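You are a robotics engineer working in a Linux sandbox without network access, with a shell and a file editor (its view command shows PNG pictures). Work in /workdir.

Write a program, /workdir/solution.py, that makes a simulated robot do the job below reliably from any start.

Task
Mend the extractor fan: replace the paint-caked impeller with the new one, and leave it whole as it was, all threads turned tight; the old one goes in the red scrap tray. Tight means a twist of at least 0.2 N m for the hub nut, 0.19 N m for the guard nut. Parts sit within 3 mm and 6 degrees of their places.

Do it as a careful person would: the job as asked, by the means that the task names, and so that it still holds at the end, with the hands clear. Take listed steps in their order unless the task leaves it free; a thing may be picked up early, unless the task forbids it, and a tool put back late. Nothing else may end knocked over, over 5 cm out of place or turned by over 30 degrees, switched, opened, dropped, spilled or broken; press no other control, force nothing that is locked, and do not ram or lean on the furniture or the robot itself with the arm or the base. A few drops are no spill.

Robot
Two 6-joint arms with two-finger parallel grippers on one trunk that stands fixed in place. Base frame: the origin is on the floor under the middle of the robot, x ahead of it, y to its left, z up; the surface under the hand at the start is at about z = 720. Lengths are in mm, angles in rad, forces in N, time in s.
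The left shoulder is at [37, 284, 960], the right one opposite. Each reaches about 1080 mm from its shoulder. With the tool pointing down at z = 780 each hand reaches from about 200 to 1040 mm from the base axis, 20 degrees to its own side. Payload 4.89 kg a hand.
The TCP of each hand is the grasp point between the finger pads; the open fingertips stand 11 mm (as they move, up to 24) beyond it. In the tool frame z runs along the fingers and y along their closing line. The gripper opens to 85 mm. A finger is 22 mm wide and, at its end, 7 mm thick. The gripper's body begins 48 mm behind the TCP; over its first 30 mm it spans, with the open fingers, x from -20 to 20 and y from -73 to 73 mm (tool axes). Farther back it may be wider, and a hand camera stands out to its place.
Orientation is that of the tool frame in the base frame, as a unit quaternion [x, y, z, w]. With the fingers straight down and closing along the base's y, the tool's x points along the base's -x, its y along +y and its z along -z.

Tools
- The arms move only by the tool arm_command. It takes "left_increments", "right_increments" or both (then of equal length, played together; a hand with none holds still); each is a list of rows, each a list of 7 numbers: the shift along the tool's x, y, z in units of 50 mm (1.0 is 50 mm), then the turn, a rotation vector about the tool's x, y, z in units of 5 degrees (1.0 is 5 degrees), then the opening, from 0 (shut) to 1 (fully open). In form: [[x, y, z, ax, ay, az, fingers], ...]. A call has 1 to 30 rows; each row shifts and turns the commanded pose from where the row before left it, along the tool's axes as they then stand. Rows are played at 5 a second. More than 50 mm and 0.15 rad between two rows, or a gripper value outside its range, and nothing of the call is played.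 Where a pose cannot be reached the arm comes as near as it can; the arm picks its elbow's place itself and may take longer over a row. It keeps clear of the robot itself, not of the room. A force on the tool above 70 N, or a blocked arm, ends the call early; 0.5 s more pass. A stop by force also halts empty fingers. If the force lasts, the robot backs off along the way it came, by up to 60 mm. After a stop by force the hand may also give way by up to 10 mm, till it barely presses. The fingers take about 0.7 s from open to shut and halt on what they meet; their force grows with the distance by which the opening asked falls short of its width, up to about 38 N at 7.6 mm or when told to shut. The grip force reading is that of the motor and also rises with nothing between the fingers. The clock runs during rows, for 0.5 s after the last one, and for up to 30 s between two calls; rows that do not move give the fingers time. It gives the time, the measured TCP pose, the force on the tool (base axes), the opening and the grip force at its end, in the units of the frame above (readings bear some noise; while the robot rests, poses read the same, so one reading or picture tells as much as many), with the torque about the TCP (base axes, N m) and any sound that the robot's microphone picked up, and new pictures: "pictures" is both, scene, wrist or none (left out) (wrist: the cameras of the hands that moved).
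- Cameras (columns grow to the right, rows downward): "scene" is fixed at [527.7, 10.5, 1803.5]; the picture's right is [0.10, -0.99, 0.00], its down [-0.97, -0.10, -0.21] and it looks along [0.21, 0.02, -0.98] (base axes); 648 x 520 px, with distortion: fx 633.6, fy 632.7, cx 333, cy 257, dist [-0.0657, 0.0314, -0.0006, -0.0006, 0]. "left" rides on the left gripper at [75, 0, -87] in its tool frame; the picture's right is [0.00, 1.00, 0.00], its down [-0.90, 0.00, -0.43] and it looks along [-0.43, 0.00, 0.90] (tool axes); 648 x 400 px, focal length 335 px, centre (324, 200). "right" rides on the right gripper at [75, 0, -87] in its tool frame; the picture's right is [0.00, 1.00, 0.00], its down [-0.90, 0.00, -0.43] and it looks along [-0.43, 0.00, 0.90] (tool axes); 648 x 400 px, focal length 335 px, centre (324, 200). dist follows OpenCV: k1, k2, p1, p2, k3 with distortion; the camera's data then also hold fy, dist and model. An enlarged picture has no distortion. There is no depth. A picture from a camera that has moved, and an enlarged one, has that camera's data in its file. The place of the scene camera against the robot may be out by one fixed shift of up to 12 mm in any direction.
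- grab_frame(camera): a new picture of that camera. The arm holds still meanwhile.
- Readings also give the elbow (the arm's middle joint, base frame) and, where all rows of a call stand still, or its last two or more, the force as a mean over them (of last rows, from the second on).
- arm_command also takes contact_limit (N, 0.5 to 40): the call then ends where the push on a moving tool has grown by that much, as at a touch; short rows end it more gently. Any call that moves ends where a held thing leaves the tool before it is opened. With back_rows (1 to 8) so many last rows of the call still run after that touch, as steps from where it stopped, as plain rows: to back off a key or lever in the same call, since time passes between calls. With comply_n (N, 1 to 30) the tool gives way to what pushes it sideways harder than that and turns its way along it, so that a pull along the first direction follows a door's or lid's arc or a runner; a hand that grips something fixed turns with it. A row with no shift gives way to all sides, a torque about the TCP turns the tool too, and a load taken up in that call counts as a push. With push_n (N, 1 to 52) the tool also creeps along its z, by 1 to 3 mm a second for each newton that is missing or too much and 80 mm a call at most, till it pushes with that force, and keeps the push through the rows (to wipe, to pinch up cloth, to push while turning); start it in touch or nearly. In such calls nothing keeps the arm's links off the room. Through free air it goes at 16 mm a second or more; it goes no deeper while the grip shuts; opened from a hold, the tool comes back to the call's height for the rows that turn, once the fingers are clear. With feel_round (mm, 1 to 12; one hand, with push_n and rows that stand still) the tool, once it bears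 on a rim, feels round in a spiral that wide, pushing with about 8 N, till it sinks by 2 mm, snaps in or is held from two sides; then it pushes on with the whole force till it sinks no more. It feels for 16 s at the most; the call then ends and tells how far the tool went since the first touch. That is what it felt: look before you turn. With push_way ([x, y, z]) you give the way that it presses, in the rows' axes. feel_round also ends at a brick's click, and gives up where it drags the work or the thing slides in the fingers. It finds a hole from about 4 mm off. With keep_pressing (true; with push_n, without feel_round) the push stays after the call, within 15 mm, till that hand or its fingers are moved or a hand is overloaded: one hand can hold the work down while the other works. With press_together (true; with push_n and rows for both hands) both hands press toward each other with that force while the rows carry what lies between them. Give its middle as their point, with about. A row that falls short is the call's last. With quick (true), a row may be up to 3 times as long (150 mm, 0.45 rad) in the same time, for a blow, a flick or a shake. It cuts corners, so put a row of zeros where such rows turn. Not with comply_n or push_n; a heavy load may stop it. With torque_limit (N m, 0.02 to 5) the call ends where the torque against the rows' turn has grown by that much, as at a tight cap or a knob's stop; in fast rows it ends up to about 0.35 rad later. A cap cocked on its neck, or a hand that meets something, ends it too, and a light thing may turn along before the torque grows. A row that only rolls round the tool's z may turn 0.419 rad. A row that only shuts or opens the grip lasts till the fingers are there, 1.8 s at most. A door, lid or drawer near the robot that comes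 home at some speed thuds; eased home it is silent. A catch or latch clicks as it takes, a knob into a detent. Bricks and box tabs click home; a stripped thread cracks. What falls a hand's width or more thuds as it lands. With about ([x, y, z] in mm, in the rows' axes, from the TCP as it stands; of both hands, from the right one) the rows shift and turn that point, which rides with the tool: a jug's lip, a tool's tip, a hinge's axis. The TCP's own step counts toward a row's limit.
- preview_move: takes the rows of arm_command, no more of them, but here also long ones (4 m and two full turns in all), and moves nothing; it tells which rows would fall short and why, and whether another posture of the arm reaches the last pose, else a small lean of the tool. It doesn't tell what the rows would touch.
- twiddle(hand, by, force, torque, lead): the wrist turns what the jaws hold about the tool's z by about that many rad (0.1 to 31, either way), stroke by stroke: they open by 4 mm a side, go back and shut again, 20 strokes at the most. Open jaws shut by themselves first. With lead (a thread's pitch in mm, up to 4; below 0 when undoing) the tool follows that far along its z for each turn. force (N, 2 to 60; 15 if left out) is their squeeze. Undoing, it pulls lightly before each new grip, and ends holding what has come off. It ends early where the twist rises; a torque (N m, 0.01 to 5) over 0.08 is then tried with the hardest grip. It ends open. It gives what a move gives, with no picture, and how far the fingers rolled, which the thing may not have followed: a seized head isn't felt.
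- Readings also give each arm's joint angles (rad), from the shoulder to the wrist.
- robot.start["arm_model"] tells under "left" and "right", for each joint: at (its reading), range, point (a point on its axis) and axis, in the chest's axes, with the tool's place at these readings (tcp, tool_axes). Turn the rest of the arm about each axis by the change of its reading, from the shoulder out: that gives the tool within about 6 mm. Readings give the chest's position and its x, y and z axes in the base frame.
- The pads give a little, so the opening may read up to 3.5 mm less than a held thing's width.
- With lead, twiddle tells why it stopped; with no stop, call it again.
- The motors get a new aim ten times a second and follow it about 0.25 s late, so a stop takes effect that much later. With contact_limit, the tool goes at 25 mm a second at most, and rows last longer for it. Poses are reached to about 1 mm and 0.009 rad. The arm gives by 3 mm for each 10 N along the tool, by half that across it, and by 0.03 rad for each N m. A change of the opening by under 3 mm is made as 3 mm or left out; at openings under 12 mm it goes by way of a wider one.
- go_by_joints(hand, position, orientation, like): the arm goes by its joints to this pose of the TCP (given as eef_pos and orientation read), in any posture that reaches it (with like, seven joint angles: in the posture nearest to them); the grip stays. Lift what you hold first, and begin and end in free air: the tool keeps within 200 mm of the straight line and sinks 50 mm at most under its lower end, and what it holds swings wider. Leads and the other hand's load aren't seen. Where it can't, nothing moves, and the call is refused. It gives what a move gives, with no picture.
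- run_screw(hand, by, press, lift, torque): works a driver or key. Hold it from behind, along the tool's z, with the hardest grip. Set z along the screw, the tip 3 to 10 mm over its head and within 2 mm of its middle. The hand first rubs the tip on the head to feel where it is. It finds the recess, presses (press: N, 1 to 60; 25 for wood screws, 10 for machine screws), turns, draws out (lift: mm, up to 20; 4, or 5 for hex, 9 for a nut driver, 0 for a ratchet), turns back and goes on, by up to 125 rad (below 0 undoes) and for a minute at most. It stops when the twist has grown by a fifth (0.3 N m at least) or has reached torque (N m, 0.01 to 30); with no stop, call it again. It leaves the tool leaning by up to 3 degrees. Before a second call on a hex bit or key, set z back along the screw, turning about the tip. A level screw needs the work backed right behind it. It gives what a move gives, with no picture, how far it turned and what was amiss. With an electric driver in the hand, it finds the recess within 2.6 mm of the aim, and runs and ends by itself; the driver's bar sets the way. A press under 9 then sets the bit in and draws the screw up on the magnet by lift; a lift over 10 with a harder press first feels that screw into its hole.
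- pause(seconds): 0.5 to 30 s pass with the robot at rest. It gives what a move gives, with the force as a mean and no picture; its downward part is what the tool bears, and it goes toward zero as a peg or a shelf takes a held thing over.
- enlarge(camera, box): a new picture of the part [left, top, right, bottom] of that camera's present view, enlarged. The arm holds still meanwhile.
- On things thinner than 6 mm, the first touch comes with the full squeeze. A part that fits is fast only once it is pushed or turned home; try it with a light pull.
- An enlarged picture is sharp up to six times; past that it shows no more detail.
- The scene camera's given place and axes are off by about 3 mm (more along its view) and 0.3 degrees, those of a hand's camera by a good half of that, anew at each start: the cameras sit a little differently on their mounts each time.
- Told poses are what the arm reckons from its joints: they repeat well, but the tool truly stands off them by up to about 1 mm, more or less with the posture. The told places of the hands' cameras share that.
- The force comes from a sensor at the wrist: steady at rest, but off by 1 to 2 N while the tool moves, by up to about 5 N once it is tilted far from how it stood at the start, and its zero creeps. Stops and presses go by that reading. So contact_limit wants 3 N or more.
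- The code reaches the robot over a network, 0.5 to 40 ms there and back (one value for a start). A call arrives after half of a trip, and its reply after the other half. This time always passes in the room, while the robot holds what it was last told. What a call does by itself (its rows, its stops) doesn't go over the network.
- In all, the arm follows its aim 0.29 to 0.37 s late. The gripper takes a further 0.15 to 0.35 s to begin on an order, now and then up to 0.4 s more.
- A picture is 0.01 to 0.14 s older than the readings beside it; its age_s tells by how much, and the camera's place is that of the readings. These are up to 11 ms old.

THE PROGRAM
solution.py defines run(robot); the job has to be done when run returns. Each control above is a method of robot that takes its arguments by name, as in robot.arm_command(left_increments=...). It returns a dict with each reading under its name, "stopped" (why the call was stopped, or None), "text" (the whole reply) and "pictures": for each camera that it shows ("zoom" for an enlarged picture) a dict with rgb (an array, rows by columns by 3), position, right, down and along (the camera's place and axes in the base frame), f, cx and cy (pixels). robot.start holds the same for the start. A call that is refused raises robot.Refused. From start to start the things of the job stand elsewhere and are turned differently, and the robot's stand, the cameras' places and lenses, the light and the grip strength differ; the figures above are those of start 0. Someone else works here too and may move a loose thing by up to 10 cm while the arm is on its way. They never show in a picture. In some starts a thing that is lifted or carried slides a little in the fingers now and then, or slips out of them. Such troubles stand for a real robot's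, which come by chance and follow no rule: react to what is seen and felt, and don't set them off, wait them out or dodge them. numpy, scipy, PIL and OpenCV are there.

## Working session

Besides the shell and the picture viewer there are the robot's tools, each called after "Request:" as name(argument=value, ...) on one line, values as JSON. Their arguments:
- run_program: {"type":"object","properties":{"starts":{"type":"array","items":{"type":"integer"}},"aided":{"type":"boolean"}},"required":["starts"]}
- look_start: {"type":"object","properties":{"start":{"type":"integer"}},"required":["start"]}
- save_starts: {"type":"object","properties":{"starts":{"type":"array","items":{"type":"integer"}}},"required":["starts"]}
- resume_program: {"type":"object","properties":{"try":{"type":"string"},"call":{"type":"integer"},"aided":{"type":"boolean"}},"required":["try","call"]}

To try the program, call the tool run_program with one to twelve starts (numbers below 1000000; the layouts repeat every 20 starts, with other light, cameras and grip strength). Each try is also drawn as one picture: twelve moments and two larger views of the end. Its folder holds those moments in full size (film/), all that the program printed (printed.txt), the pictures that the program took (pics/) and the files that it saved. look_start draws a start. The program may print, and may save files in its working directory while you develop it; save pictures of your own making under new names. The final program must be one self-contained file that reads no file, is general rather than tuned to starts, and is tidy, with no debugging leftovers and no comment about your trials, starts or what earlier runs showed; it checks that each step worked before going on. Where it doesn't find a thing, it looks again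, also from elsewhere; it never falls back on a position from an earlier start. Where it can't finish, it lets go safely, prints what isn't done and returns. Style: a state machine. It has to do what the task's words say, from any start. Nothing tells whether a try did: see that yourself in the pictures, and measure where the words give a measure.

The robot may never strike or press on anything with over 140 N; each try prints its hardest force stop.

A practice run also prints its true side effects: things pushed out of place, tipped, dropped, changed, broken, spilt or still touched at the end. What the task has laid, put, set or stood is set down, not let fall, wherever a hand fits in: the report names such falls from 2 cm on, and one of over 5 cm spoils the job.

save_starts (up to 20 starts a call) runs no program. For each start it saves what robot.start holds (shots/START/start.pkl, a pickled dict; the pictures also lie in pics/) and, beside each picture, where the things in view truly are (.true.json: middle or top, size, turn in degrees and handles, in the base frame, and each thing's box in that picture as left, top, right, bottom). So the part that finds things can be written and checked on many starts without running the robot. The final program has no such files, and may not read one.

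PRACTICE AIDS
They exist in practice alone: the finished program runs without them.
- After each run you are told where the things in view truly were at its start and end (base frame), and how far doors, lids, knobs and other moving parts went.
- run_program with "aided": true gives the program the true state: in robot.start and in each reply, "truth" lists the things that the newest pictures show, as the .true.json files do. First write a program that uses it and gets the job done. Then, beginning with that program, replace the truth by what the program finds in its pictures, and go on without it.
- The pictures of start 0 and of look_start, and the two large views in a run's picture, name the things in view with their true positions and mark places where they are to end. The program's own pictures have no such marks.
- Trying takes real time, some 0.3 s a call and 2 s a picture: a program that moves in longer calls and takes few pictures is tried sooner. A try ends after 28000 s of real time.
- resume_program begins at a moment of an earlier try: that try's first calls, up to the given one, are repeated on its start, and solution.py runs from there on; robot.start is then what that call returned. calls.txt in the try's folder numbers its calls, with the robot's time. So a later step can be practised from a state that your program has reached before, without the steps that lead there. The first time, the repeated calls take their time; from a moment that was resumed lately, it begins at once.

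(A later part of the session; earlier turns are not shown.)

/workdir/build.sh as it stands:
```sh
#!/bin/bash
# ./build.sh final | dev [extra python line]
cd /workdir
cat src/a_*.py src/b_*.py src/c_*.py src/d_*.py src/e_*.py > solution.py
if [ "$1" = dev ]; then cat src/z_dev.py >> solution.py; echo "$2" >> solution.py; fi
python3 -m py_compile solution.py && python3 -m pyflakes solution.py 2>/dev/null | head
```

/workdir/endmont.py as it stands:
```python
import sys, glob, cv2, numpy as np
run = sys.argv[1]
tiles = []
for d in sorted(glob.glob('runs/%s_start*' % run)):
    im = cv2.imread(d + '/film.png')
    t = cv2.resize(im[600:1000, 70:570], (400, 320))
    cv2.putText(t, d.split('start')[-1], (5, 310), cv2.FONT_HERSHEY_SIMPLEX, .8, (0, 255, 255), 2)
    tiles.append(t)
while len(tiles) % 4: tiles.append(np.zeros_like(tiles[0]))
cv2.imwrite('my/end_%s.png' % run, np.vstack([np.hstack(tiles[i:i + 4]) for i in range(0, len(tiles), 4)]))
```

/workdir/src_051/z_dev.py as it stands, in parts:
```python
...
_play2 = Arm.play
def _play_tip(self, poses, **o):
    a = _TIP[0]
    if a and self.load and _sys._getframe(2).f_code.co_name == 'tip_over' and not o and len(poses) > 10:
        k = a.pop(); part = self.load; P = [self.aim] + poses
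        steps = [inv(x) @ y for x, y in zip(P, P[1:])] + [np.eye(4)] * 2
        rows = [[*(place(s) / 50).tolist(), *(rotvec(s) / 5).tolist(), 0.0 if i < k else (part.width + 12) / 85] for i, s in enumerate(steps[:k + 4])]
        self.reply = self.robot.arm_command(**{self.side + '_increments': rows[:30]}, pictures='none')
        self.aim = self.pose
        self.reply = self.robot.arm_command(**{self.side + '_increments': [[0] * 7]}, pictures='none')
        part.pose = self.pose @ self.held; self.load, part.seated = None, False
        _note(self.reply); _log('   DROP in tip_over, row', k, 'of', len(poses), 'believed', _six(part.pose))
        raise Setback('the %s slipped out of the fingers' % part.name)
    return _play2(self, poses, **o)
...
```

```bash
cd /workdir && for s in 176 196; do awk '/STATE put on the new/{c++} c==1' runs/056_start$s/log.txt | grep -v "search\|open  \|settle" | sed 's/_play_drop<//; s/_play_tip//' | cut -c1-175 | tail -n +4 | head -34; echo; done; grep -l "does not sit right" runs/*/printed.txt | tr '\n' ' '
```

```text
      fit follow_housing<visit_housing BASE_PLATE v [49] [ 825.32 -144.95  727.57    0.    -89.79] d [ 0.18  0.18 -0.  ] stray 0.42 share 0.98
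  #360 r        t=605.9 n13 [566.1 -86.8 812.4] e [ 0.1 -0.9 -0.4] [-0.4 -0.3 -0.1] F [0.8, 0.1, 0.3] Tz 0.01 gap 57.6 j6 -59 
  #363 r        t=609.6 n10 [565.8 -85.6 812.7] e [-0.2  0.3 -0.1] [0.2 0.  0. ] F [0.4, 0.4, 0.2] Tz 0.01 gap 57.6 j6 21 
      fit identify<measure IMPELLER v [50, 51] [566.65 -85.85 719.74   0.18 -16.72] d [ 0.67 -0.   -0.73] stray 1.15 share 0.91
  #366 r        t=614.3 n14 [566.5 -85.4 757.3] e [-0.1  0.4  0.3] [0.2 0.  0.1] F [0.7, 0.3, 0.4] Tz 0.01 gap 57.6 j6 21 
      fit grip<pick IMPELLER v [52] [566.66 -85.85 719.88   0.11 -16.75] d [ 0.09 -0.01  0.14] stray 0.27 share 0.92
  #369 r        t=617.5 n1 [566.3 -85.4 757.3] e [-0.3  0.4  0.3] [0.2 0.1 0.1] F [0.3, 0.6, 0.0] Tz 0.01 gap 35.6 j6 21 
            T new impeller (569.0, -87.0, 732.0, -24.0, 0)
      fit grip<pick IMPELLER v [53] [566.63 -85.35 719.79   0.06 -16.88] d [0.06 0.49 0.05] stray 0.65 share 0.61
  #372 r        t=620.0 n4 [566.7 -85.1 774.5] e [ 0.4  0.3 -0.6] [-0. -0.  0.] F [0.3, 0.2, -0.3] Tz 0.0 gap 35.6 j6 21 
            T new impeller (570.0, -87.0, 749.0, -24.0, 0)
  #373 r        t=623.5 n14 [ 824.9 -145.5  867.1] e [ 0.2 -0.5 -1. ] [0.2 0.1 0.1] F [0.1, 0.2, -0.3] Tz 0.0 gap 35.6 j6 10 
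            T new impeller (828.0, -147.0, 842.0, -24.0, 0)
      fit follow_housing<bring_to_seat BASE_PLATE v [54] [ 825.33 -145.11  727.57    0.    -89.8 ] d [ 0.2   0.03 -0.  ] stray 0.34 share 1.00
      fit bring_to_seat<put_on IMPELLER v [55] [ 825.23 -145.26  829.77    0.04  -16.6 ] d [ 0.1  -0.01 -0.02] stray 0.40 share 0.62
  #378 r        t=627.1 n4 [ 824.3 -144.6  828.6] e [-0.4  0.4  0.5] [-0.3  0.  -0.2] F [0.5, 0.6, 0.0] Tz 0.0 gap 35.6 j6 11 
            T new impeller (828.0, -146.0, 804.0, -25.0, 1)
  #379 r        t=628.2 n2 [ 824.3 -144.7  828.3] e [-0.4  0.3  0.2] [-0.3  0.  -0.2] F [0.4, 0.2, -0.4] Tz 0.01 gap 35.6 j6 11 
            T new impeller (828.0, -146.0, 803.0, -25.0, 1)
  #380 r        t=629.2 n2 [ 825.1 -144.4  828.2] e [0.4 0.6 0.1] [-0.3  0.  -0.2] F [0.5, 0.4, -0.1] Tz 0.01 gap 35.6 j6 11 
  #381 r        t=630.0 n1 [ 825.  -144.4  828.1] e [0.3 0.6 0. ] [-0.3  0.  -0.2] F [0.4, 0.4, -0.1] Tz 0.01 gap 35.6 j6 11 
  #382 r        t=634.5 n24 [ 824.8 -145.   793.4] e [ 0.1  0.  12.3] [-0.2  0.  -0.2] F [0.6, 0.2, 1.0] Tz 0.01 gap 35.6 j6 11 stopped in row 20 (right hand): the force on th
            T new impeller (828.0, -146.0, 768.0, -25.0, 1)
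  #383 r        t=636.0 n1 [ 824.8 -145.1  793.4] e [ 0.  -0.1  0. ] [-0.1  0.   0. ] F [0.4, 0.4, 0.5] Tz 0.01 gap 55.2 j6 11 
            T new impeller (828.0, -146.0, 768.0, -25.0, 0)
  #384 r        t=636.8 n1 [ 825.1 -145.1  823.1] e [ 0.3 -0.2 -0.3] [ 0. -0. -0.] F [0.4, 0.4, -0.2] Tz 0.0 gap 55.2 j6 11 
  #385 r        t=638.3 n1 [ 825.  -145.1  823.6] e [ 0.2 -0.2  0.2] [ 0.5  0.2 -0. ] F [0.4, 0.3, 0.2] Tz 0.0 gap 58.4 j6 11 
  #386 r        t=641.5 n13 [ 825.3 -145.3  855.6] e [ 0.3 -0.7  0. ] [0.4 0.1 0.2] F [0.2, 0.6, -0.2] Tz 0.0 gap 58.4 j6 -70 
  #389 r        t=645.5 n11 [ 824.4 -144.4  855. ] e [-0.6  0.2 -0.6] [ 0.1 -0.2 -0.1] F [0.2, 0.6, 0.2] Tz 0.0 gap 58.4 j6 11 
      fit identify<measure IMPELLER v [56, 57] [ 825.21 -145.15  755.39    0.12  -24.57] d [ 0.01  0.11 -0.51] stray 2.41 share 0.80
!! SETBACK put on the new impeller : Setback('the new impeller does not sit right')
  #392 r        t=647.9 n1 [ 824.5 -144.5  855.4] e [-0.5  0.1 -0.2] [ 0.1 -0.2  0. ] F [0.6, 0.5, -0.1] Tz 0.0 gap 78.4 j6 10 
  #393 r        t=648.8 n1 [ 824.4 -144.   885.3] e [-0.5  0.4 -0.3] [ 0.1 -0.2  0. ] F [0.4, 0.6, 0.3] Tz 0.0 gap 78.4 j6 10 

      fit follow_housing<visit_housing BASE_PLATE v [49] [ 825.39 -146.24  728.08    0.    -89.86] d [ 0.16 -0.04 -0.  ] stray 0.21 share 1.00
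  #360 r        t=614.2 n12 [566.3 -85.5 813.7] e [0.9 1.1 0.2] [ 0.2 -0.2 -0.1] F [1.5, -0.1, 0.7] Tz -0.01 gap 57.6 j6 -59 
  #363 r        t=618.0 n10 [565.8 -86.7 813.5] e [ 0.4 -0.1 -0. ] [ 0.2  0.2 -0.2] F [0.6, -0.1, 0.2] Tz -0.01 gap 57.6 j6 21 
      fit identify<measure IMPELLER v [50, 51] [566.12 -85.69 719.89   0.1  -17.33] d [-0.44  0.06  0.75] stray 1.19 share 0.91
  #366 r        t=622.8 n15 [565.6 -85.9 756.9] e [-0.5 -0.2 -0.3] [-0.   0.  -0.1] F [0.2, -0.2, 1.3] Tz 0.0 gap 57.6 j6 21 
      fit grip<pick IMPELLER v [52] [566.11 -86.01 720.1    0.12 -17.38] d [-0.01 -0.28  0.21] stray 0.43 share 0.88
  #369 r        t=626.0 n1 [565.6 -85.9 757.2] e [-0.5 -0.2  0. ] [-0.   0.  -0.1] F [0.1, -0.4, 1.4] Tz -0.01 gap 35.1 j6 21 
            T new impeller (568.0, -86.0, 732.0, -23.0, 0)
      fit grip<pick IMPELLER v [53] [566.19 -86.11 719.95   0.09 -17.88] d [ 0.07 -0.38  0.06] stray 0.97 share 0.65
  #372 r        t=628.6 n4 [566.  -85.8 775.4] e [0.4 0.1 0.1] [ 0.  0. -0.] F [0.4, 0.2, 0.0] Tz -0.02 gap 35.1 j6 21 
            T new impeller (569.0, -86.0, 750.0, -23.0, 0)
  #373 r        t=632.1 n14 [ 824.9 -145.9  867.6] e [ 0.3  0.1 -0.7] [ 0.   0.  -0.1] F [0.2, 0.2, -0.1] Tz -0.02 gap 35.1 j6 10 
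            T new impeller (828.0, -146.0, 842.0, -23.0, 0)
      fit follow_housing<bring_to_seat BASE_PLATE v [54] [ 825.44 -146.38  728.08    0.    -89.91] d [ 0.21 -0.19 -0.  ] stray 0.34 share 1.00
      fit bring_to_seat<put_on IMPELLER v [55] [ 825.51 -145.89  830.54    0.05  -18.36] d [ 0.02  0.02 -0.01] stray 0.55 share 0.60
  #378 r        t=635.8 n4 [ 824.6 -145.8  828.6] e [-0.   0.2  0.3] [ 0.  -0.1 -0.1] F [0.6, -0.1, 0.3] Tz 0.0 gap 35.1 j6 10 
            T new impeller (828.0, -146.0, 803.0, -23.0, 0)
  #379 r        t=636.8 n2 [ 824.6 -145.8  828.4] e [-0.   0.2  0.1] [-0.   0.   0.3] F [0.7, -0.3, -0.1] Tz 0.0 gap 35.1 j6 10 
            T new impeller (828.0, -146.0, 803.0, -22.0, 0)
  #380 r        t=637.9 n2 [ 824.6 -145.8  828.2] e [-0.   0.2 -0.1] [-0.   0.   0.3] F [1.1, -0.3, 0.2] Tz -0.02 gap 35.1 j6 10 
  #381 r        t=638.8 n1 [ 824.5 -145.8  828.1] e [-0.1  0.2 -0.2] [ 0.   0.  -0.1] F [0.7, 0.0, 0.1] Tz 0.0 gap 35.1 j6 10 
            T new impeller (828.0, -146.0, 803.0, -23.0, 0)
  #382 r        t=643.5 n24 [ 824.7 -146.1  793.4] e [ 0.1 -0.1 11.9] [ 0.   0.  -0.1] F [0.9, 0.3, 1.3] Tz -0.02 gap 35.1 j6 10 stopped in row 21 (right hand): the force on t
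            T new impeller (828.0, -146.0, 768.0, -23.0, 0)
  #383 r        t=644.8 n1 [ 824.7 -146.1  793.5] e [0.  0.  0.1] [ 0.  0. -0.] F [0.4, -0.3, 0.8] Tz -0.03 gap 55.3 j6 10 
  #384 r        t=645.6 n1 [ 824.7 -145.5  823.3] e [ 0.   0.6 -0.1] [-0.  -0.1  0. ] F [0.9, -0.2, 0.0] Tz -0.01 gap 55.3 j6 10 
  #385 r        t=647.1 n1 [ 824.6 -145.4  823.6] e [-0.1  0.7  0.2] [-0.  -0.1  0. ] F [0.3, 0.1, -0.4] Tz -0.02 gap 58.0 j6 10 
  #386 r        t=650.4 n13 [ 824.7 -146.   856.5] e [-0.5  0.2  0.4] [0.  0.1 0.1] F [0.8, 0.3, 0.2] Tz -0.03 gap 58.0 j6 -70 
  #389 r        t=654.4 n11 [ 825.5 -145.8  855.5] e [ 0.3  0.4 -0.6] [0.  0.1 0. ] F [0.6, -0.2, 0.6] Tz 0.0 gap 58.0 j6 10 
      fit identify<measure IMPELLER v [56, 57] [ 824.87 -145.99  756.04    0.26  -22.52] d [-0.42  0.32 -0.11] stray 0.77 share 0.83
!! SETBACK put on the new impeller : Setback('the new impeller does not sit right')
  #392 r        t=656.9 n1 [ 825.6 -145.8  855.7] e [ 0.4  0.4 -0.4] [0.  0.1 0. ] F [0.6, -0.1, 0.4] Tz 0.0 gap 78.1 j6 10 
  #393 r        t=657.8 n1 [ 825.5 -145.9  885.7] e [ 0.3  0.3 -0.4] [0.  0.1 0. ] F [0.4, -0.2, -0.1] Tz -0.03 gap 78.1 j6 10 

runs/037_start101/printed.txt runs/037_start96/printed.txt runs/047_start176/printed.txt runs/052_start196/printed.txt runs/056_start176/printed.txt runs/056_start196/printed.txt 
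```

```bash
cd /workdir && ./build.sh final && md5sum solution.py final_051.py && python3 endmont.py 052
```

```text
4b6967a5bf2b85e27c19289913387cab  solution.py
4b6967a5bf2b85e27c19289913387cab  final_051.py
```

Request:
run_program(starts=[300,301,303,308,309,310,311,312,313,315,317,319])

```text
start 300: the program ran to its end; ended at 1127 s after 702 calls; force stops 0; side effects: none; picture: runs/057_start300/film.png
truly, at the start (base frame, mm): new impeller middle [703.0, 179.0, 740.0], turned 105.0 degrees; fan guard middle [825.0, -95.0, 811.0], turned -90.0 degrees; guard nut middle [825.0, -9.0, 813.0], turned -90.0 degrees; guard nut middle [825.0, -181.0, 813.0], turned -90.0 degrees; paint-caked impeller middle [825.0, -98.0, 768.0], turned -90.0 degrees; fan scrap top [903.0, 251.0, 732.0], turned -90.0 degrees; fan housing middle [825.0, -95.0, 770.0], turned -90.0 degrees; extractor fan board middle [825.0, -95.0, 724.0], turned -90.0 degrees
truly, at the end (base frame, mm): new impeller middle [823.0, -92.0, 768.0], turned 126.0 degrees; fan guard middle [824.0, -95.0, 811.0], turned -90.0 degrees; guard nut middle [825.0, -9.0, 813.0], turned -178.0 degrees; guard nut middle [825.0, -181.0, 813.0], turned 178.0 degrees; paint-caked impeller middle [904.0, 248.0, 744.0], turned -90.0 degrees; fan scrap top [903.0, 251.0, 732.0], turned -90.0 degrees
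The hub nut is tightened to 0.40 N m.
The first guard nut is tightened to 0.38 N m.
The second guard nut is tightened to 0.36 N m.
The fan is mended.

start 301: the program ran to its end; ended at 1131 s after 700 calls; force stops 0; side effects: none; picture: runs/057_start301/film.png
truly, at the start (base frame, mm): new impeller middle [708.0, 250.0, 740.0], turned -173.0 degrees; fan guard middle [825.0, -45.0, 811.0], turned -90.0 degrees; hub nut middle [825.0, -45.0, 788.0], turned -90.0 degrees; guard nut middle [825.0, 41.0, 813.0], turned -90.0 degrees; guard nut middle [825.0, -131.0, 813.0], turned -90.0 degrees; paint-caked impeller middle [825.0, -48.0, 768.0], turned -90.0 degrees; fan scrap top [903.0, 301.0, 732.0], turned -90.0 degrees; fan housing middle [825.0, -45.0, 770.0], turned -90.0 degrees; extractor fan board middle [825.0, -45.0, 724.0], turned -90.0 degrees; red scrap tray middle [903.0, 301.0, 743.0], turned -90.0 degrees
truly, at the end (base frame, mm): new impeller middle [822.0, -46.0, 768.0], turned -162.0 degrees; fan guard middle [826.0, -45.0, 811.0], turned -90.0 degrees; guard nut middle [825.0, 41.0, 813.0], turned -172.0 degrees; guard nut middle [825.0, -131.0, 813.0], turned 178.0 degrees; paint-caked impeller middle [903.0, 298.0, 744.0], turned -90.0 degrees; fan scrap top [903.0, 301.0, 732.0], turned -90.0 degrees
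The hub nut is tightened to 0.36 N m.
The first guard nut is tightened to 0.38 N m.
The second guard nut is tightened to 0.39 N m.
The fan is mended.

start 303: the program ran to its end; ended at 1179 s after 726 calls; force stops 0; side effects: none; picture: runs/057_start303/film.png
truly, at the start (base frame, mm): new impeller middle [647.0, 290.0, 738.0], turned 66.0 degrees; fan guard middle [825.0, -45.0, 811.0], turned -90.0 degrees; hub nut middle [825.0, -45.0, 788.0], turned -90.0 degrees; guard nut middle [825.0, 41.0, 813.0], turned -90.0 degrees; guard nut middle [825.0, -131.0, 813.0], turned -90.0 degrees; paint-caked impeller middle [825.0, -48.0, 768.0], turned -90.0 degrees; fan scrap top [903.0, 301.0, 732.0], turned -90.0 degrees; fan housing middle [825.0, -45.0, 770.0], turned -90.0 degrees; extractor fan board middle [825.0, -45.0, 724.0], turned -90.0 degrees; red scrap tray middle [903.0, 301.0, 743.0], turned -90.0 degrees
truly, at the end (base frame, mm): new impeller middle [827.0, -42.0, 768.0], turned 54.0 degrees; fan guard middle [825.0, -45.0, 811.0], turned -90.0 degrees; guard nut middle [825.0, 41.0, 813.0], turned -173.0 degrees; guard nut middle [825.0, -131.0, 813.0], turned 173.0 degrees; paint-caked impeller middle [903.0, 297.0, 744.0], turned -90.0 degrees; fan scrap top [903.0, 301.0, 732.0], turned -90.0 degrees
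While trying to put on the new impeller: the new impeller slipped out of the fingers.
The hub nut is tightened to 0.37 N m.
The first guard nut is tightened to 0.35 N m.
The second guard nut is tightened to 0.46 N m.
The fan is mended.

start 308: the program ran to its end; ended at 1142 s after 687 calls; force stops 0; side effects: none; picture: runs/057_start308/film.png
truly, at the start (base frame, mm): new impeller middle [719.0, 132.0, 740.0], turned -103.0 degrees; fan guard middle [825.0, -95.0, 811.0], turned -90.0 degrees; hub nut middle [825.0, -95.0, 788.0], turned -90.0 degrees; guard nut middle [825.0, -9.0, 813.0], turned -90.0 degrees; guard nut middle [825.0, -181.0, 813.0], turned -90.0 degrees; paint-caked impeller middle [825.0, -98.0, 768.0], turned -90.0 degrees; fan scrap top [903.0, 251.0, 732.0], turned -90.0 degrees; red scrap tray middle [903.0, 251.0, 743.0], turned -90.0 degrees; fan housing middle [825.0, -95.0, 770.0], turned -90.0 degrees; extractor fan board middle [825.0, -95.0, 724.0], turned -90.0 degrees
truly, at the end (base frame, mm): new impeller middle [824.0, -98.0, 768.0], turned -90.0 degrees; fan guard middle [825.0, -94.0, 811.0], turned -90.0 degrees; hub nut middle [825.0, -95.0, 788.0], turned -175.0 degrees; guard nut middle [825.0, -9.0, 813.0], turned 170.0 degrees; guard nut middle [825.0, -181.0, 813.0], turned 163.0 degrees; paint-caked impeller middle [904.0, 247.0, 744.0], turned -89.0 degrees
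The hub nut is tightened to 0.37 N m.
The first guard nut is tightened to 0.36 N m.
The second guard nut is tightened to 0.37 N m.
The fan is mended.

start 309: the program ran to its end; ended at 1152 s after 701 calls; force stops 0; side effects: none; picture: runs/057_start309/film.png
truly, at the start (base frame, mm): new impeller middle [589.0, 271.0, 737.0], turned -140.0 degrees; fan guard middle [775.0, -95.0, 811.0], turned -90.0 degrees; hub nut middle [775.0, -95.0, 788.0], turned -90.0 degrees; guard nut middle [775.0, -9.0, 813.0], turned -90.0 degrees; guard nut middle [775.0, -181.0, 813.0], turned -90.0 degrees; paint-caked impeller middle [775.0, -98.0, 768.0], turned -90.0 degrees; fan scrap top [853.0, 251.0, 732.0], turned -90.0 degrees; red scrap tray middle [853.0, 251.0, 743.0], turned -90.0 degrees; fan housing middle [775.0, -95.0, 770.0], turned -90.0 degrees; extractor fan board middle [775.0, -95.0, 724.0], turned -90.0 degrees
truly, at the end (base frame, mm): new impeller middle [771.0, -96.0, 768.0], turned -162.0 degrees; fan guard middle [775.0, -95.0, 811.0], turned -90.0 degrees; guard nut middle [775.0, -181.0, 813.0], turned 174.0 degrees; paint-caked impeller middle [854.0, 248.0, 744.0], turned -90.0 degrees; fan scrap top [853.0, 251.0, 732.0], turned -90.0 degrees; red scrap tray middle [853.0, 251.0, 743.0], turned -90.0 degrees
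The hub nut is tightened to 0.43 N m.
The first guard nut is tightened to 0.38 N m.
The second guard nut is tightened to 0.38 N m.
The fan is mended.

start 310: the program ran to its end; ended at 1136 s after 699 calls; force stops 0; side effects: none; picture: runs/057_start310/film.png
truly, at the start (base frame, mm): new impeller middle [599.0, 243.0, 738.0], turned -130.0 degrees; fan guard middle [775.0, -145.0, 811.0], turned -90.0 degrees; hub nut middle [775.0, -145.0, 788.0], turned -90.0 degrees; guard nut middle [775.0, -59.0, 813.0], turned -90.0 degrees; guard nut middle [775.0, -231.0, 813.0], turned -90.0 degrees; paint-caked impeller middle [775.0, -148.0, 768.0], turned -90.0 degrees; fan scrap top [853.0, 201.0, 732.0], turned -90.0 degrees; red scrap tray middle [853.0, 201.0, 743.0], turned -90.0 degrees; fan housing middle [775.0, -145.0, 770.0], turned -90.0 degrees; extractor fan board middle [775.0, -145.0, 724.0], turned -90.0 degrees
truly, at the end (base frame, mm): new impeller middle [775.0, -148.0, 768.0], turned -90.0 degrees; fan guard middle [775.0, -144.0, 811.0], turned -90.0 degrees; hub nut middle [775.0, -145.0, 788.0], turned -178.0 degrees; guard nut middle [775.0, -59.0, 813.0], turned -175.0 degrees; guard nut middle [775.0, -231.0, 813.0], turned 176.0 degrees; paint-caked impeller middle [853.0, 197.0, 744.0], turned -89.0 degrees; fan scrap top [853.0, 201.0, 732.0], turned -90.0 degrees
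The hub nut is tightened to 0.41 N m.
The first guard nut is tightened to 0.34 N m.
The second guard nut is tightened to 0.35 N m.
The fan is mended.

start 311: the program ran to its end; ended at 1124 s after 701 calls; force stops 0; side effects: none; picture: runs/057_start311/film.png
truly, at the start (base frame, mm): new impeller middle [614.0, 248.0, 740.0], turned -117.0 degrees; fan guard middle [775.0, -95.0, 811.0], turned -90.0 degrees; hub nut middle [775.0, -95.0, 788.0], turned -90.0 degrees; guard nut middle [775.0, -9.0, 813.0], turned -90.0 degrees; guard nut middle [775.0, -181.0, 813.0], turned -90.0 degrees; paint-caked impeller middle [775.0, -98.0, 768.0], turned -90.0 degrees; fan scrap top [853.0, 251.0, 732.0], turned -90.0 degrees; red scrap tray middle [853.0, 251.0, 743.0], turned -90.0 degrees; fan housing middle [775.0, -95.0, 770.0], turned -90.0 degrees; extractor fan board middle [775.0, -95.0, 724.0], turned -90.0 degrees
truly, at the end (base frame, mm): new impeller middle [775.0, -98.0, 768.0], turned -90.0 degrees; fan guard middle [775.0, -95.0, 811.0], turned -90.0 degrees; hub nut middle [775.0, -95.0, 788.0], turned -175.0 degrees; guard nut middle [775.0, -9.0, 813.0], turned -171.0 degrees; guard nut middle [775.0, -181.0, 813.0], turned 176.0 degrees; paint-caked impeller middle [855.0, 249.0, 744.0], turned -89.0 degrees; fan scrap top [853.0, 251.0, 732.0], turned -90.0 degrees; red scrap tray middle [853.0, 251.0, 743.0], turned -90.0 degrees
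The hub nut is tightened to 0.38 N m.
The first guard nut is tightened to 0.35 N m.
The second guard nut is tightened to 0.40 N m.
The fan is mended.

start 312: the program ran to its end; ended at 1137 s after 702 calls; force stops 0; side effects: none; picture: runs/057_start312/film.png
truly, at the start (base frame, mm): new impeller middle [729.0, 241.0, 739.0], turned 10.0 degrees; fan guard middle [825.0, -195.0, 811.0], turned -90.0 degrees; hub nut middle [825.0, -195.0, 788.0], turned -90.0 degrees; guard nut middle [825.0, -109.0, 813.0], turned -90.0 degrees; guard nut middle [825.0, -281.0, 813.0], turned -90.0 degrees; paint-caked impeller middle [825.0, -198.0, 768.0], turned -90.0 degrees; fan scrap top [903.0, 151.0, 732.0], turned -90.0 degrees; fan housing middle [825.0, -195.0, 770.0], turned -90.0 degrees; red scrap tray middle [903.0, 151.0, 743.0], turned -90.0 degrees; extractor fan board middle [825.0, -195.0, 724.0], turned -90.0 degrees
truly, at the end (base frame, mm): new impeller middle [828.0, -196.0, 768.0], turned -18.0 degrees; fan guard middle [825.0, -195.0, 811.0], turned -90.0 degrees; hub nut middle [825.0, -195.0, 788.0], turned -180.0 degrees; guard nut middle [825.0, -109.0, 813.0], turned 180.0 degrees; guard nut middle [824.0, -281.0, 813.0], turned 163.0 degrees; paint-caked impeller middle [903.0, 147.0, 744.0], turned -86.0 degrees; fan scrap top [903.0, 151.0, 732.0], turned -90.0 degrees
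The hub nut is tightened to 0.35 N m.
The first guard nut is tightened to 0.38 N m.
The second guard nut is tightened to 0.42 N m.
The fan is mended.

start 313: the program ran to its end; ended at 1114 s after 704 calls; force stops 0; side effects: none; picture: runs/057_start313/film.png
truly, at the start (base frame, mm): new impeller middle [689.0, 272.0, 740.0], turned -13.0 degrees; fan guard middle [825.0, -145.0, 811.0], turned -90.0 degrees; hub nut middle [825.0, -145.0, 788.0], turned -90.0 degrees; guard nut middle [825.0, -59.0, 813.0], turned -90.0 degrees; guard nut middle [825.0, -231.0, 813.0], turned -90.0 degrees; paint-caked impeller middle [825.0, -148.0, 768.0], turned -90.0 degrees; fan scrap top [903.0, 201.0, 732.0], turned -90.0 degrees; red scrap tray middle [903.0, 201.0, 743.0], turned -90.0 degrees; fan housing middle [825.0, -145.0, 770.0], turned -90.0 degrees; extractor fan board middle [825.0, -145.0, 724.0], turned -90.0 degrees
truly, at the end (base frame, mm): new impeller middle [828.0, -146.0, 768.0], turned -18.0 degrees; fan guard middle [826.0, -145.0, 811.0], turned -90.0 degrees; guard nut middle [825.0, -231.0, 813.0], turned 169.0 degrees; paint-caked impeller middle [903.0, 198.0, 744.0], turned -90.0 degrees; fan scrap top [903.0, 201.0, 732.0], turned -90.0 degrees
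The hub nut is tightened to 0.35 N m.
The first guard nut is tightened to 0.38 N m.
The second guard nut is tightened to 0.42 N m.
The fan is mended.

start 315: the program ran to its end; ended at 1139 s after 692 calls; force stops 0; side effects: none; picture: runs/057_start315/film.png
truly, at the start (base frame, mm): new impeller middle [702.0, 300.0, 740.0], turned -99.0 degrees; fan guard middle [825.0, -95.0, 811.0], turned -90.0 degrees; hub nut middle [825.0, -95.0, 788.0], turned -90.0 degrees; guard nut middle [825.0, -9.0, 813.0], turned -90.0 degrees; guard nut middle [825.0, -181.0, 813.0], turned -90.0 degrees; paint-caked impeller middle [825.0, -98.0, 768.0], turned -90.0 degrees; fan scrap top [903.0, 251.0, 732.0], turned -90.0 degrees; red scrap tray middle [903.0, 251.0, 743.0], turned -90.0 degrees; fan housing middle [825.0, -95.0, 770.0], turned -90.0 degrees; extractor fan board middle [825.0, -95.0, 724.0], turned -90.0 degrees
truly, at the end (base frame, mm): new impeller middle [825.0, -99.0, 768.0], turned -90.0 degrees; fan guard middle [825.0, -95.0, 811.0], turned -90.0 degrees; hub nut middle [825.0, -95.0, 788.0], turned 169.0 degrees; guard nut middle [825.0, -9.0, 813.0], turned -180.0 degrees; guard nut middle [825.0, -181.0, 813.0], turned 161.0 degrees; paint-caked impeller middle [903.0, 247.0, 744.0], turned -90.0 degrees; fan scrap top [903.0, 251.0, 732.0], turned -90.0 degrees
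The hub nut is tightened to 0.37 N m.
The first guard nut is tightened to 0.44 N m.
The second guard nut is tightened to 0.37 N m.
The fan is mended.

start 317: the program ran to its end; ended at 1144 s after 699 calls; force stops 0; side effects: none; picture: runs/057_start317/film.png
truly, at the start (base frame, mm): new impeller middle [695.0, 90.0, 740.0], turned 159.0 degrees; fan guard middle [825.0, -195.0, 811.0], turned -90.0 degrees; hub nut middle [825.0, -195.0, 788.0], turned -90.0 degrees; guard nut middle [825.0, -109.0, 813.0], turned -90.0 degrees; guard nut middle [825.0, -281.0, 813.0], turned -90.0 degrees; paint-caked impeller middle [825.0, -198.0, 768.0], turned -90.0 degrees; fan scrap top [903.0, 151.0, 732.0], turned -90.0 degrees
truly, at the end (base frame, mm): new impeller middle [822.0, -192.0, 768.0], turned 126.0 degrees; fan guard middle [825.0, -195.0, 811.0], turned -90.0 degrees; guard nut middle [825.0, -109.0, 813.0], turned -178.0 degrees; guard nut middle [825.0, -281.0, 813.0], turned 164.0 degrees; paint-caked impeller middle [903.0, 147.0, 744.0], turned -90.0 degrees; fan scrap top [903.0, 151.0, 732.0], turned -90.0 degrees
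The hub nut is tightened to 0.34 N m.
The first guard nut is tightened to 0.34 N m.
The second guard nut is tightened to 0.41 N m.
The fan is mended.

start 319: the program ran to its end; ended at 1163 s after 700 calls; force stops 0; side effects: none; picture: runs/057_start319/film.png
truly, at the start (base frame, mm): new impeller middle [672.0, 168.0, 740.0], turned 104.0 degrees; fan guard middle [775.0, -145.0, 811.0], turned -90.0 degrees; hub nut middle [775.0, -145.0, 788.0], turned -90.0 degrees; guard nut middle [775.0, -59.0, 813.0], turned -90.0 degrees; guard nut middle [775.0, -231.0, 813.0], turned -90.0 degrees; paint-caked impeller middle [775.0, -148.0, 768.0], turned -90.0 degrees; fan scrap top [853.0, 201.0, 732.0], turned -90.0 degrees; red scrap tray middle [853.0, 201.0, 743.0], turned -90.0 degrees; fan housing middle [775.0, -145.0, 770.0], turned -90.0 degrees; extractor fan board middle [775.0, -145.0, 724.0], turned -90.0 degrees
truly, at the end (base frame, mm): new impeller middle [773.0, -142.0, 768.0], turned 126.0 degrees; fan guard middle [775.0, -145.0, 811.0], turned -90.0 degrees; guard nut middle [775.0, -59.0, 813.0], turned -178.0 degrees; guard nut middle [775.0, -231.0, 813.0], turned 170.0 degrees; paint-caked impeller middle [853.0, 197.0, 744.0], turned -90.0 degrees; fan scrap top [853.0, 201.0, 732.0], turned -90.0 degrees
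The hub nut is tightened to 0.36 N m.
The first guard nut is tightened to 0.35 N m.
The second guard nut is tightened to 0.35 N m.
The fan is mended.
```

```bash
cd /workdir && ls runs/057_start309/pics/*.png | xargs -n1 basename | tr '\n' ' '; python3 endmont.py 057; python3 - <<'E'
import glob, cv2, numpy as np
tiles=[]
for d in sorted(glob.glob('runs/05[127]_start*')):
    ps=sorted(glob.glob(d+'/pics/*_right.png'), key=lambda p:int(p.split('/')[-1].split('_')[0]))
    im=cv2.imread(ps[-1])[20:330,110:540]
    t=cv2.resize(im,(270,195)); cv2.putText(t,d.split('start')[-1],(4,18),cv2.FONT_HERSHEY_SIMPLEX,.6,(0,255,255),2); tiles.append(t)
print(len(tiles))
cv2.imwrite('my/last_fan.png',np.vstack([np.hstack(tiles[i:i+6]) for i in range(0,36,6)]))
a,b=cv2.imread('my/end_052.png'),cv2.imread('my/end_057.png')
cv2.imwrite('my/end_both.png',cv2.resize(np.vstack([a,b]),None,fx=.8,fy=.8,interpolation=cv2.INTER_AREA))
E
```

```text
000_left.png 000_right.png 000_scene.png 005_right.png 017_right.png 021_right.png 026_right.png 031_right.png 039_left.png 042_left.png 046_left.png 051_zoom.png 054_zoom.png 060_right.png 065_zoom.png 068_zoom.png 072_zoom.png 075_zoom.png 149_right.png 153_zoom.png 156_zoom.png 159_zoom.png 163_zoom.png 230_right.png 234_zoom.png 238_zoom.png 241_zoom.png 244_zoom.png 253_right.png 257_zoom.png 260_zoom.png 263_zoom.png 267_zoom.png 331_right.png 336_zoom.png 339_zoom.png 342_zoom.png 345_zoom.png 356_left.png 360_zoom.png 363_zoom.png 366_zoom.png 369_zoom.png 374_left.png 382_zoom.png 385_zoom.png 388_zoom.png 391_zoom.png 394_zoom.png 397_zoom.png 407_right.png 410_zoom.png 413_zoom.png 416_zoom.png 420_zoom.png 424_right.png 426_zoom.png 436_zoom.png 439_zoom.png 442_right.png 447_zoom.png 450_zoom.png 453_zoom.png 460_zoom.png 465_right.png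 467_zoom.png 532_zoom.png 535_zoom.png 538_right.png 542_zoom.png 545_zoom.png 548_zoom.png 552_zoom.png 556_right.png 558_zoom.png 569_zoom.png 572_zoom.png 575_right.png 579_zoom.png 582_zoom.png 586_zoom.png 593_zoom.png 598_right.png 600_zoom.png 663_zoom.png 666_zoom.png 669_right.png 672_zoom.png 675_zoom.png 678_zoom.png 686_zoom.png 691_right.png 693_zoom.png 757_zoom.png 760_zoom.png 36
```

View /workdir/my/last_fan.png

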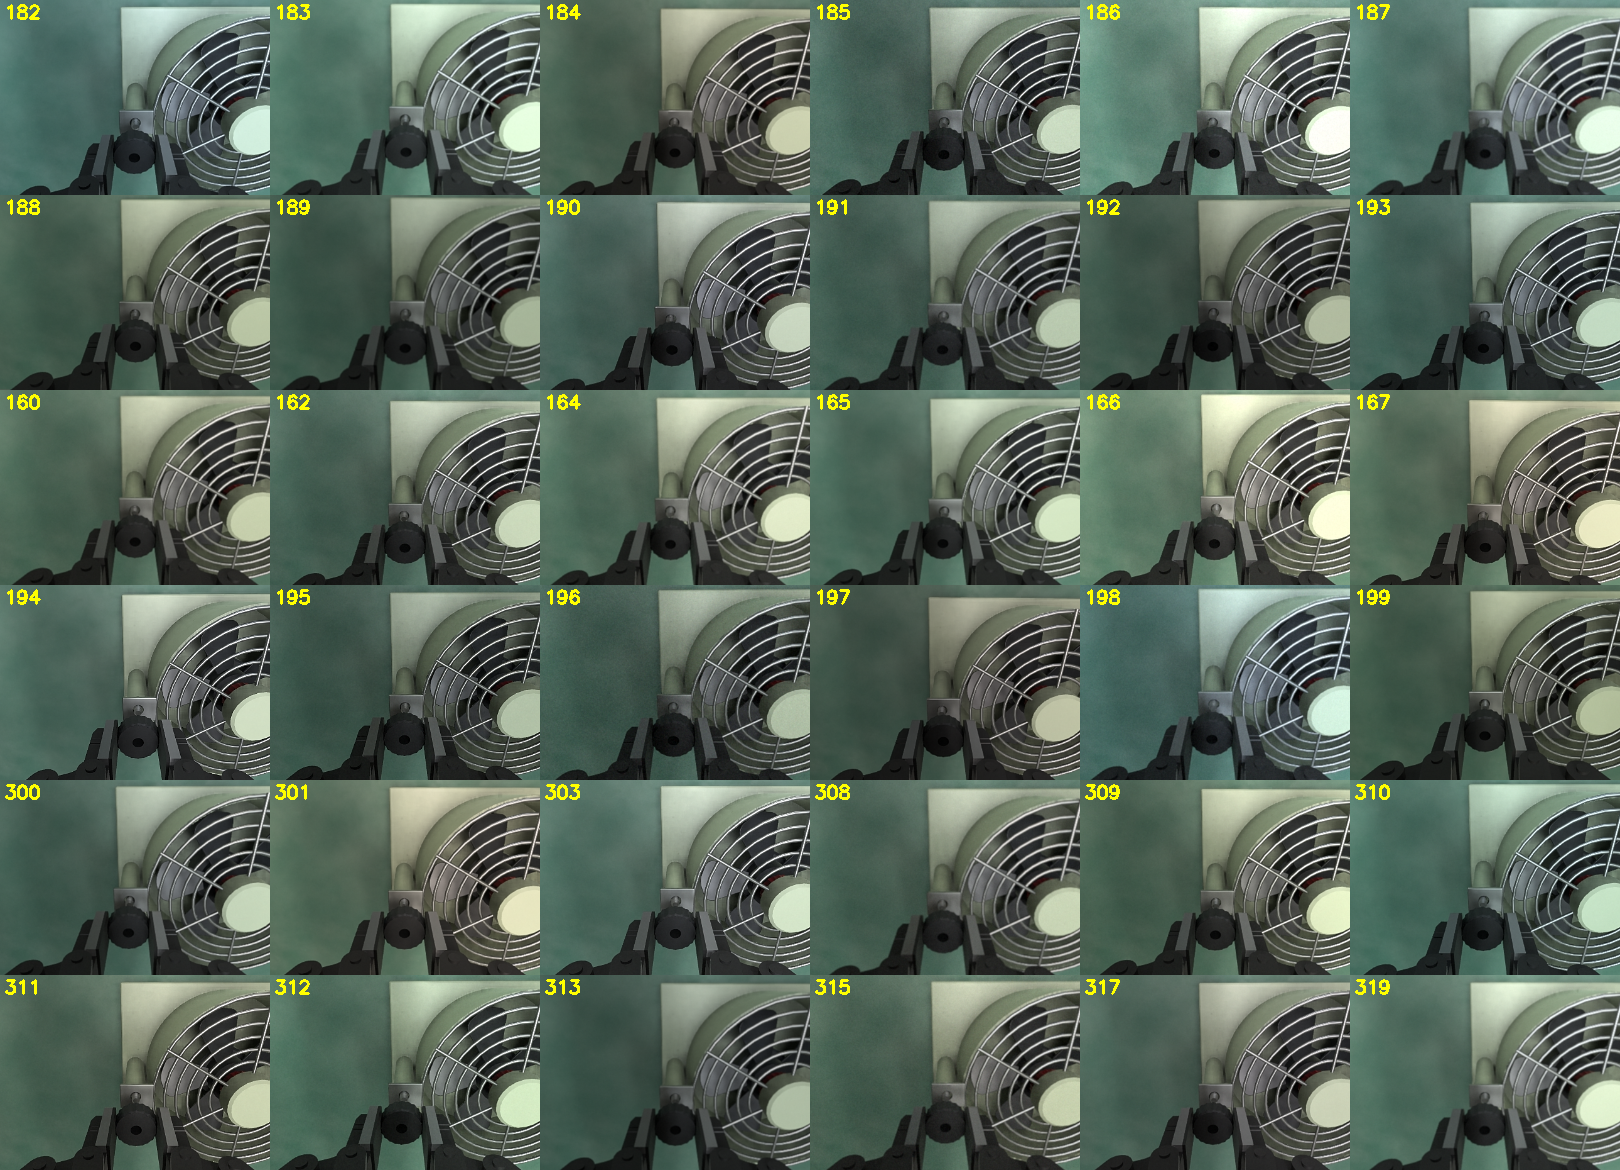

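View /workdir/my/end_both.png

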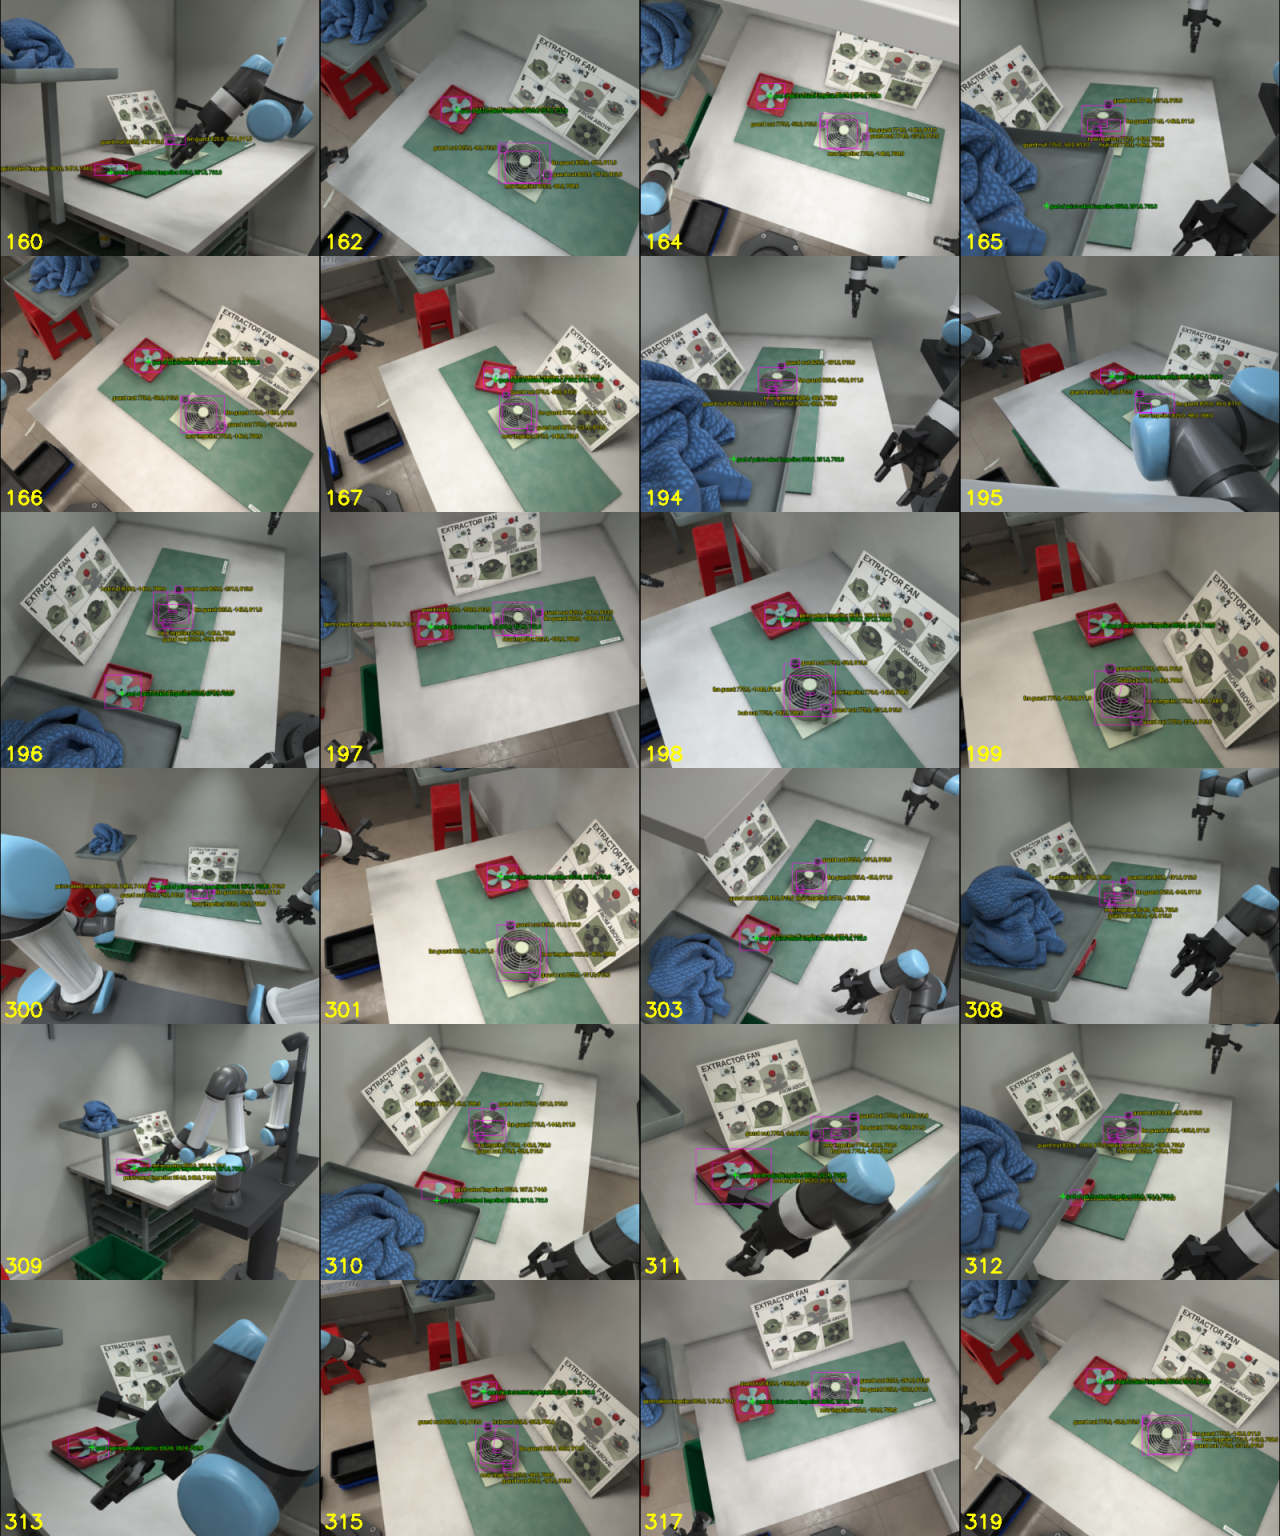

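```bash
cd /workdir && python3 - <<'E'
import glob, cv2, numpy as np
tiles=[]
for d in sorted(glob.glob('runs/05[127]_start*')):
    ps=sorted(glob.glob(d+'/pics/*_right.png'), key=lambda p:int(p.split('/')[-1].split('_')[0]))
    a=cv2.resize(cv2.imread(ps[-6])[50:300,199:449],(125,125),interpolation=cv2.INTER_AREA)
    b=cv2.resize(cv2.imread(ps[-2])[50:300,135:515],(190,125),interpolation=cv2.INTER_AREA)
    t=np.hstack([a,b,np.zeros((125,5,3),np.uint8)]); cv2.putText(t,d.split('start')[-1],(2,14),cv2.FONT_HERSHEY_SIMPLEX,.5,(0,255,255),2); tiles.append(t)
cv2.imwrite('my/nuts_on.png',np.vstack([np.hstack(tiles[i:i+4]) for i in range(0,36,4)]))
E
md5sum solution.py; grep -c "" solution.py; grep -n "#" solution.py | cut -c1-140 | grep -v -- "-----"; grep -n "open(\|import \|pickle\|truth" solution.py | grep -v "arm.open\|self.open\|def open"; cat runs/05[127]_start*/printed.txt | grep While | sort | uniq -c; grep -l slipped runs/05[127]_start*/printed.txt | wc -l
```

```text
4b6967a5bf2b85e27c19289913387cab  solution.py
1196
19:# Geometry. Poses are 4 x 4 matrices; lengths are in mm and angles in degrees.
87:# Shapes. Each part has its origin under its middle, on what it stands on.
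219:# Vision: a coarse search for a shape on a level plane, then a fit of its edges in the picture.
227:AGREEMENT = 0.6     # the share of a shape's edges that has to bear out a fit
228:LIKENESS = 0.55     # the score that a shape has to reach in close views; wirework stays under it
448:# Parts and arms.
453:TOUCH, YIELD = 4.0, 1.0     # N
467:    postures: list              # the shapes that it may show, the proper one first
470:    width: float = 0.0          # between the fingers
471:    depth: float = 0.0          # of the fingertips under its top
472:    seat: np.ndarray = None     # its place in the housing
473:    peg: float = 0.0            # top of the stud or shaft that it goes over, in the housing
474:    spot: tuple = None          # where it is put aside, from the fan
476:    pose: np.ndarray = None     # where it was last known to be
630:# The job. The right arm works on the fan. The left arm, leaning so that its elbow stays under
631:# the shelf, ferries the impellers between the right arm and the far end of the bench.
634:# Where looking begins: for the fan from the robot, for the other things from the fan.
638:BACKDROP = 190.0        # What shows farther behind the fan is a picture on the leaflet.
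640:# How a fallen impeller may lean: on the housing, in it, or on the tray's rim.
645:# The room that the hands have.
646:LEFT_HOME = shift(490, 420, 900)        # from the robot
647:RIGHT_HOME = shift(-300, -400, 220)     # from the fan
648:VIEWING_ROOM = {"left": [(-330, -30, 0), (-100, 350, 175)],     # corners, from the fan
651:WALL_BOUND = -435.0     # Farther right of the fan the right forearm would meet the wall.
652:SIDE_BOUND = 150.0      # Farther left of the robot the right hand would meet the waiting left one.
653:LEFT_SWAY = 20.0        # Farther off its stance the left forearm would meet shelf or bench.
656:PROBES = [(0, 0), (1.2, 0), (-1.2, 0), (0, 1.2), (0, -1.2), (0, 0)]     # round a stud or shaft
658:BEARING, TIGHT = 0.12, 0.33     # N m
688:    # Moving about
740:    # Seeing
809:        if tilt(part.pose) < (6 if part in self.nuts else 2.5):     # Too slight to tell from level.
844:    # Taking and putting
970:    # Threads
994:        arm.held[:2, 3] = 0     # Grips from two sides have centred the nut.
1184:        self.unscrew(nut)       # Only after a setback can it be on its thread.
8:from contextlib import suppress
9:from dataclasses import dataclass
10:from functools import cache, partial
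12:import cv2
13:import numpy as np
14:from scipy.ndimage import maximum_filter1d
15:from scipy.optimize import least_squares
16:from scipy.spatial.transform import Rotation
      1 While trying to fetch the new impeller: the new impeller slipped out of the fingers.
      1 While trying to put on the guard: the guard slid in the fingers.
      1 While trying to put on the guard: the guard slipped out of the fingers.
      1 While trying to put on the new impeller: the fingers did not get round the new impeller.
      1 While trying to put on the new impeller: the new impeller does not sit right.
      2 While trying to put on the new impeller: the new impeller slipped out of the fingers.
      1 While trying to put the old impeller in the scrap tray: the old impeller slipped out of the fingers.
      1 While trying to take off the old impeller: the old impeller slipped out of the fingers.
      1 While trying to tighten the hub nut: the fingers did not get round the hub nut.
      2 While trying to tighten the hub nut: the hub nut slipped out of the fingers.
6
```

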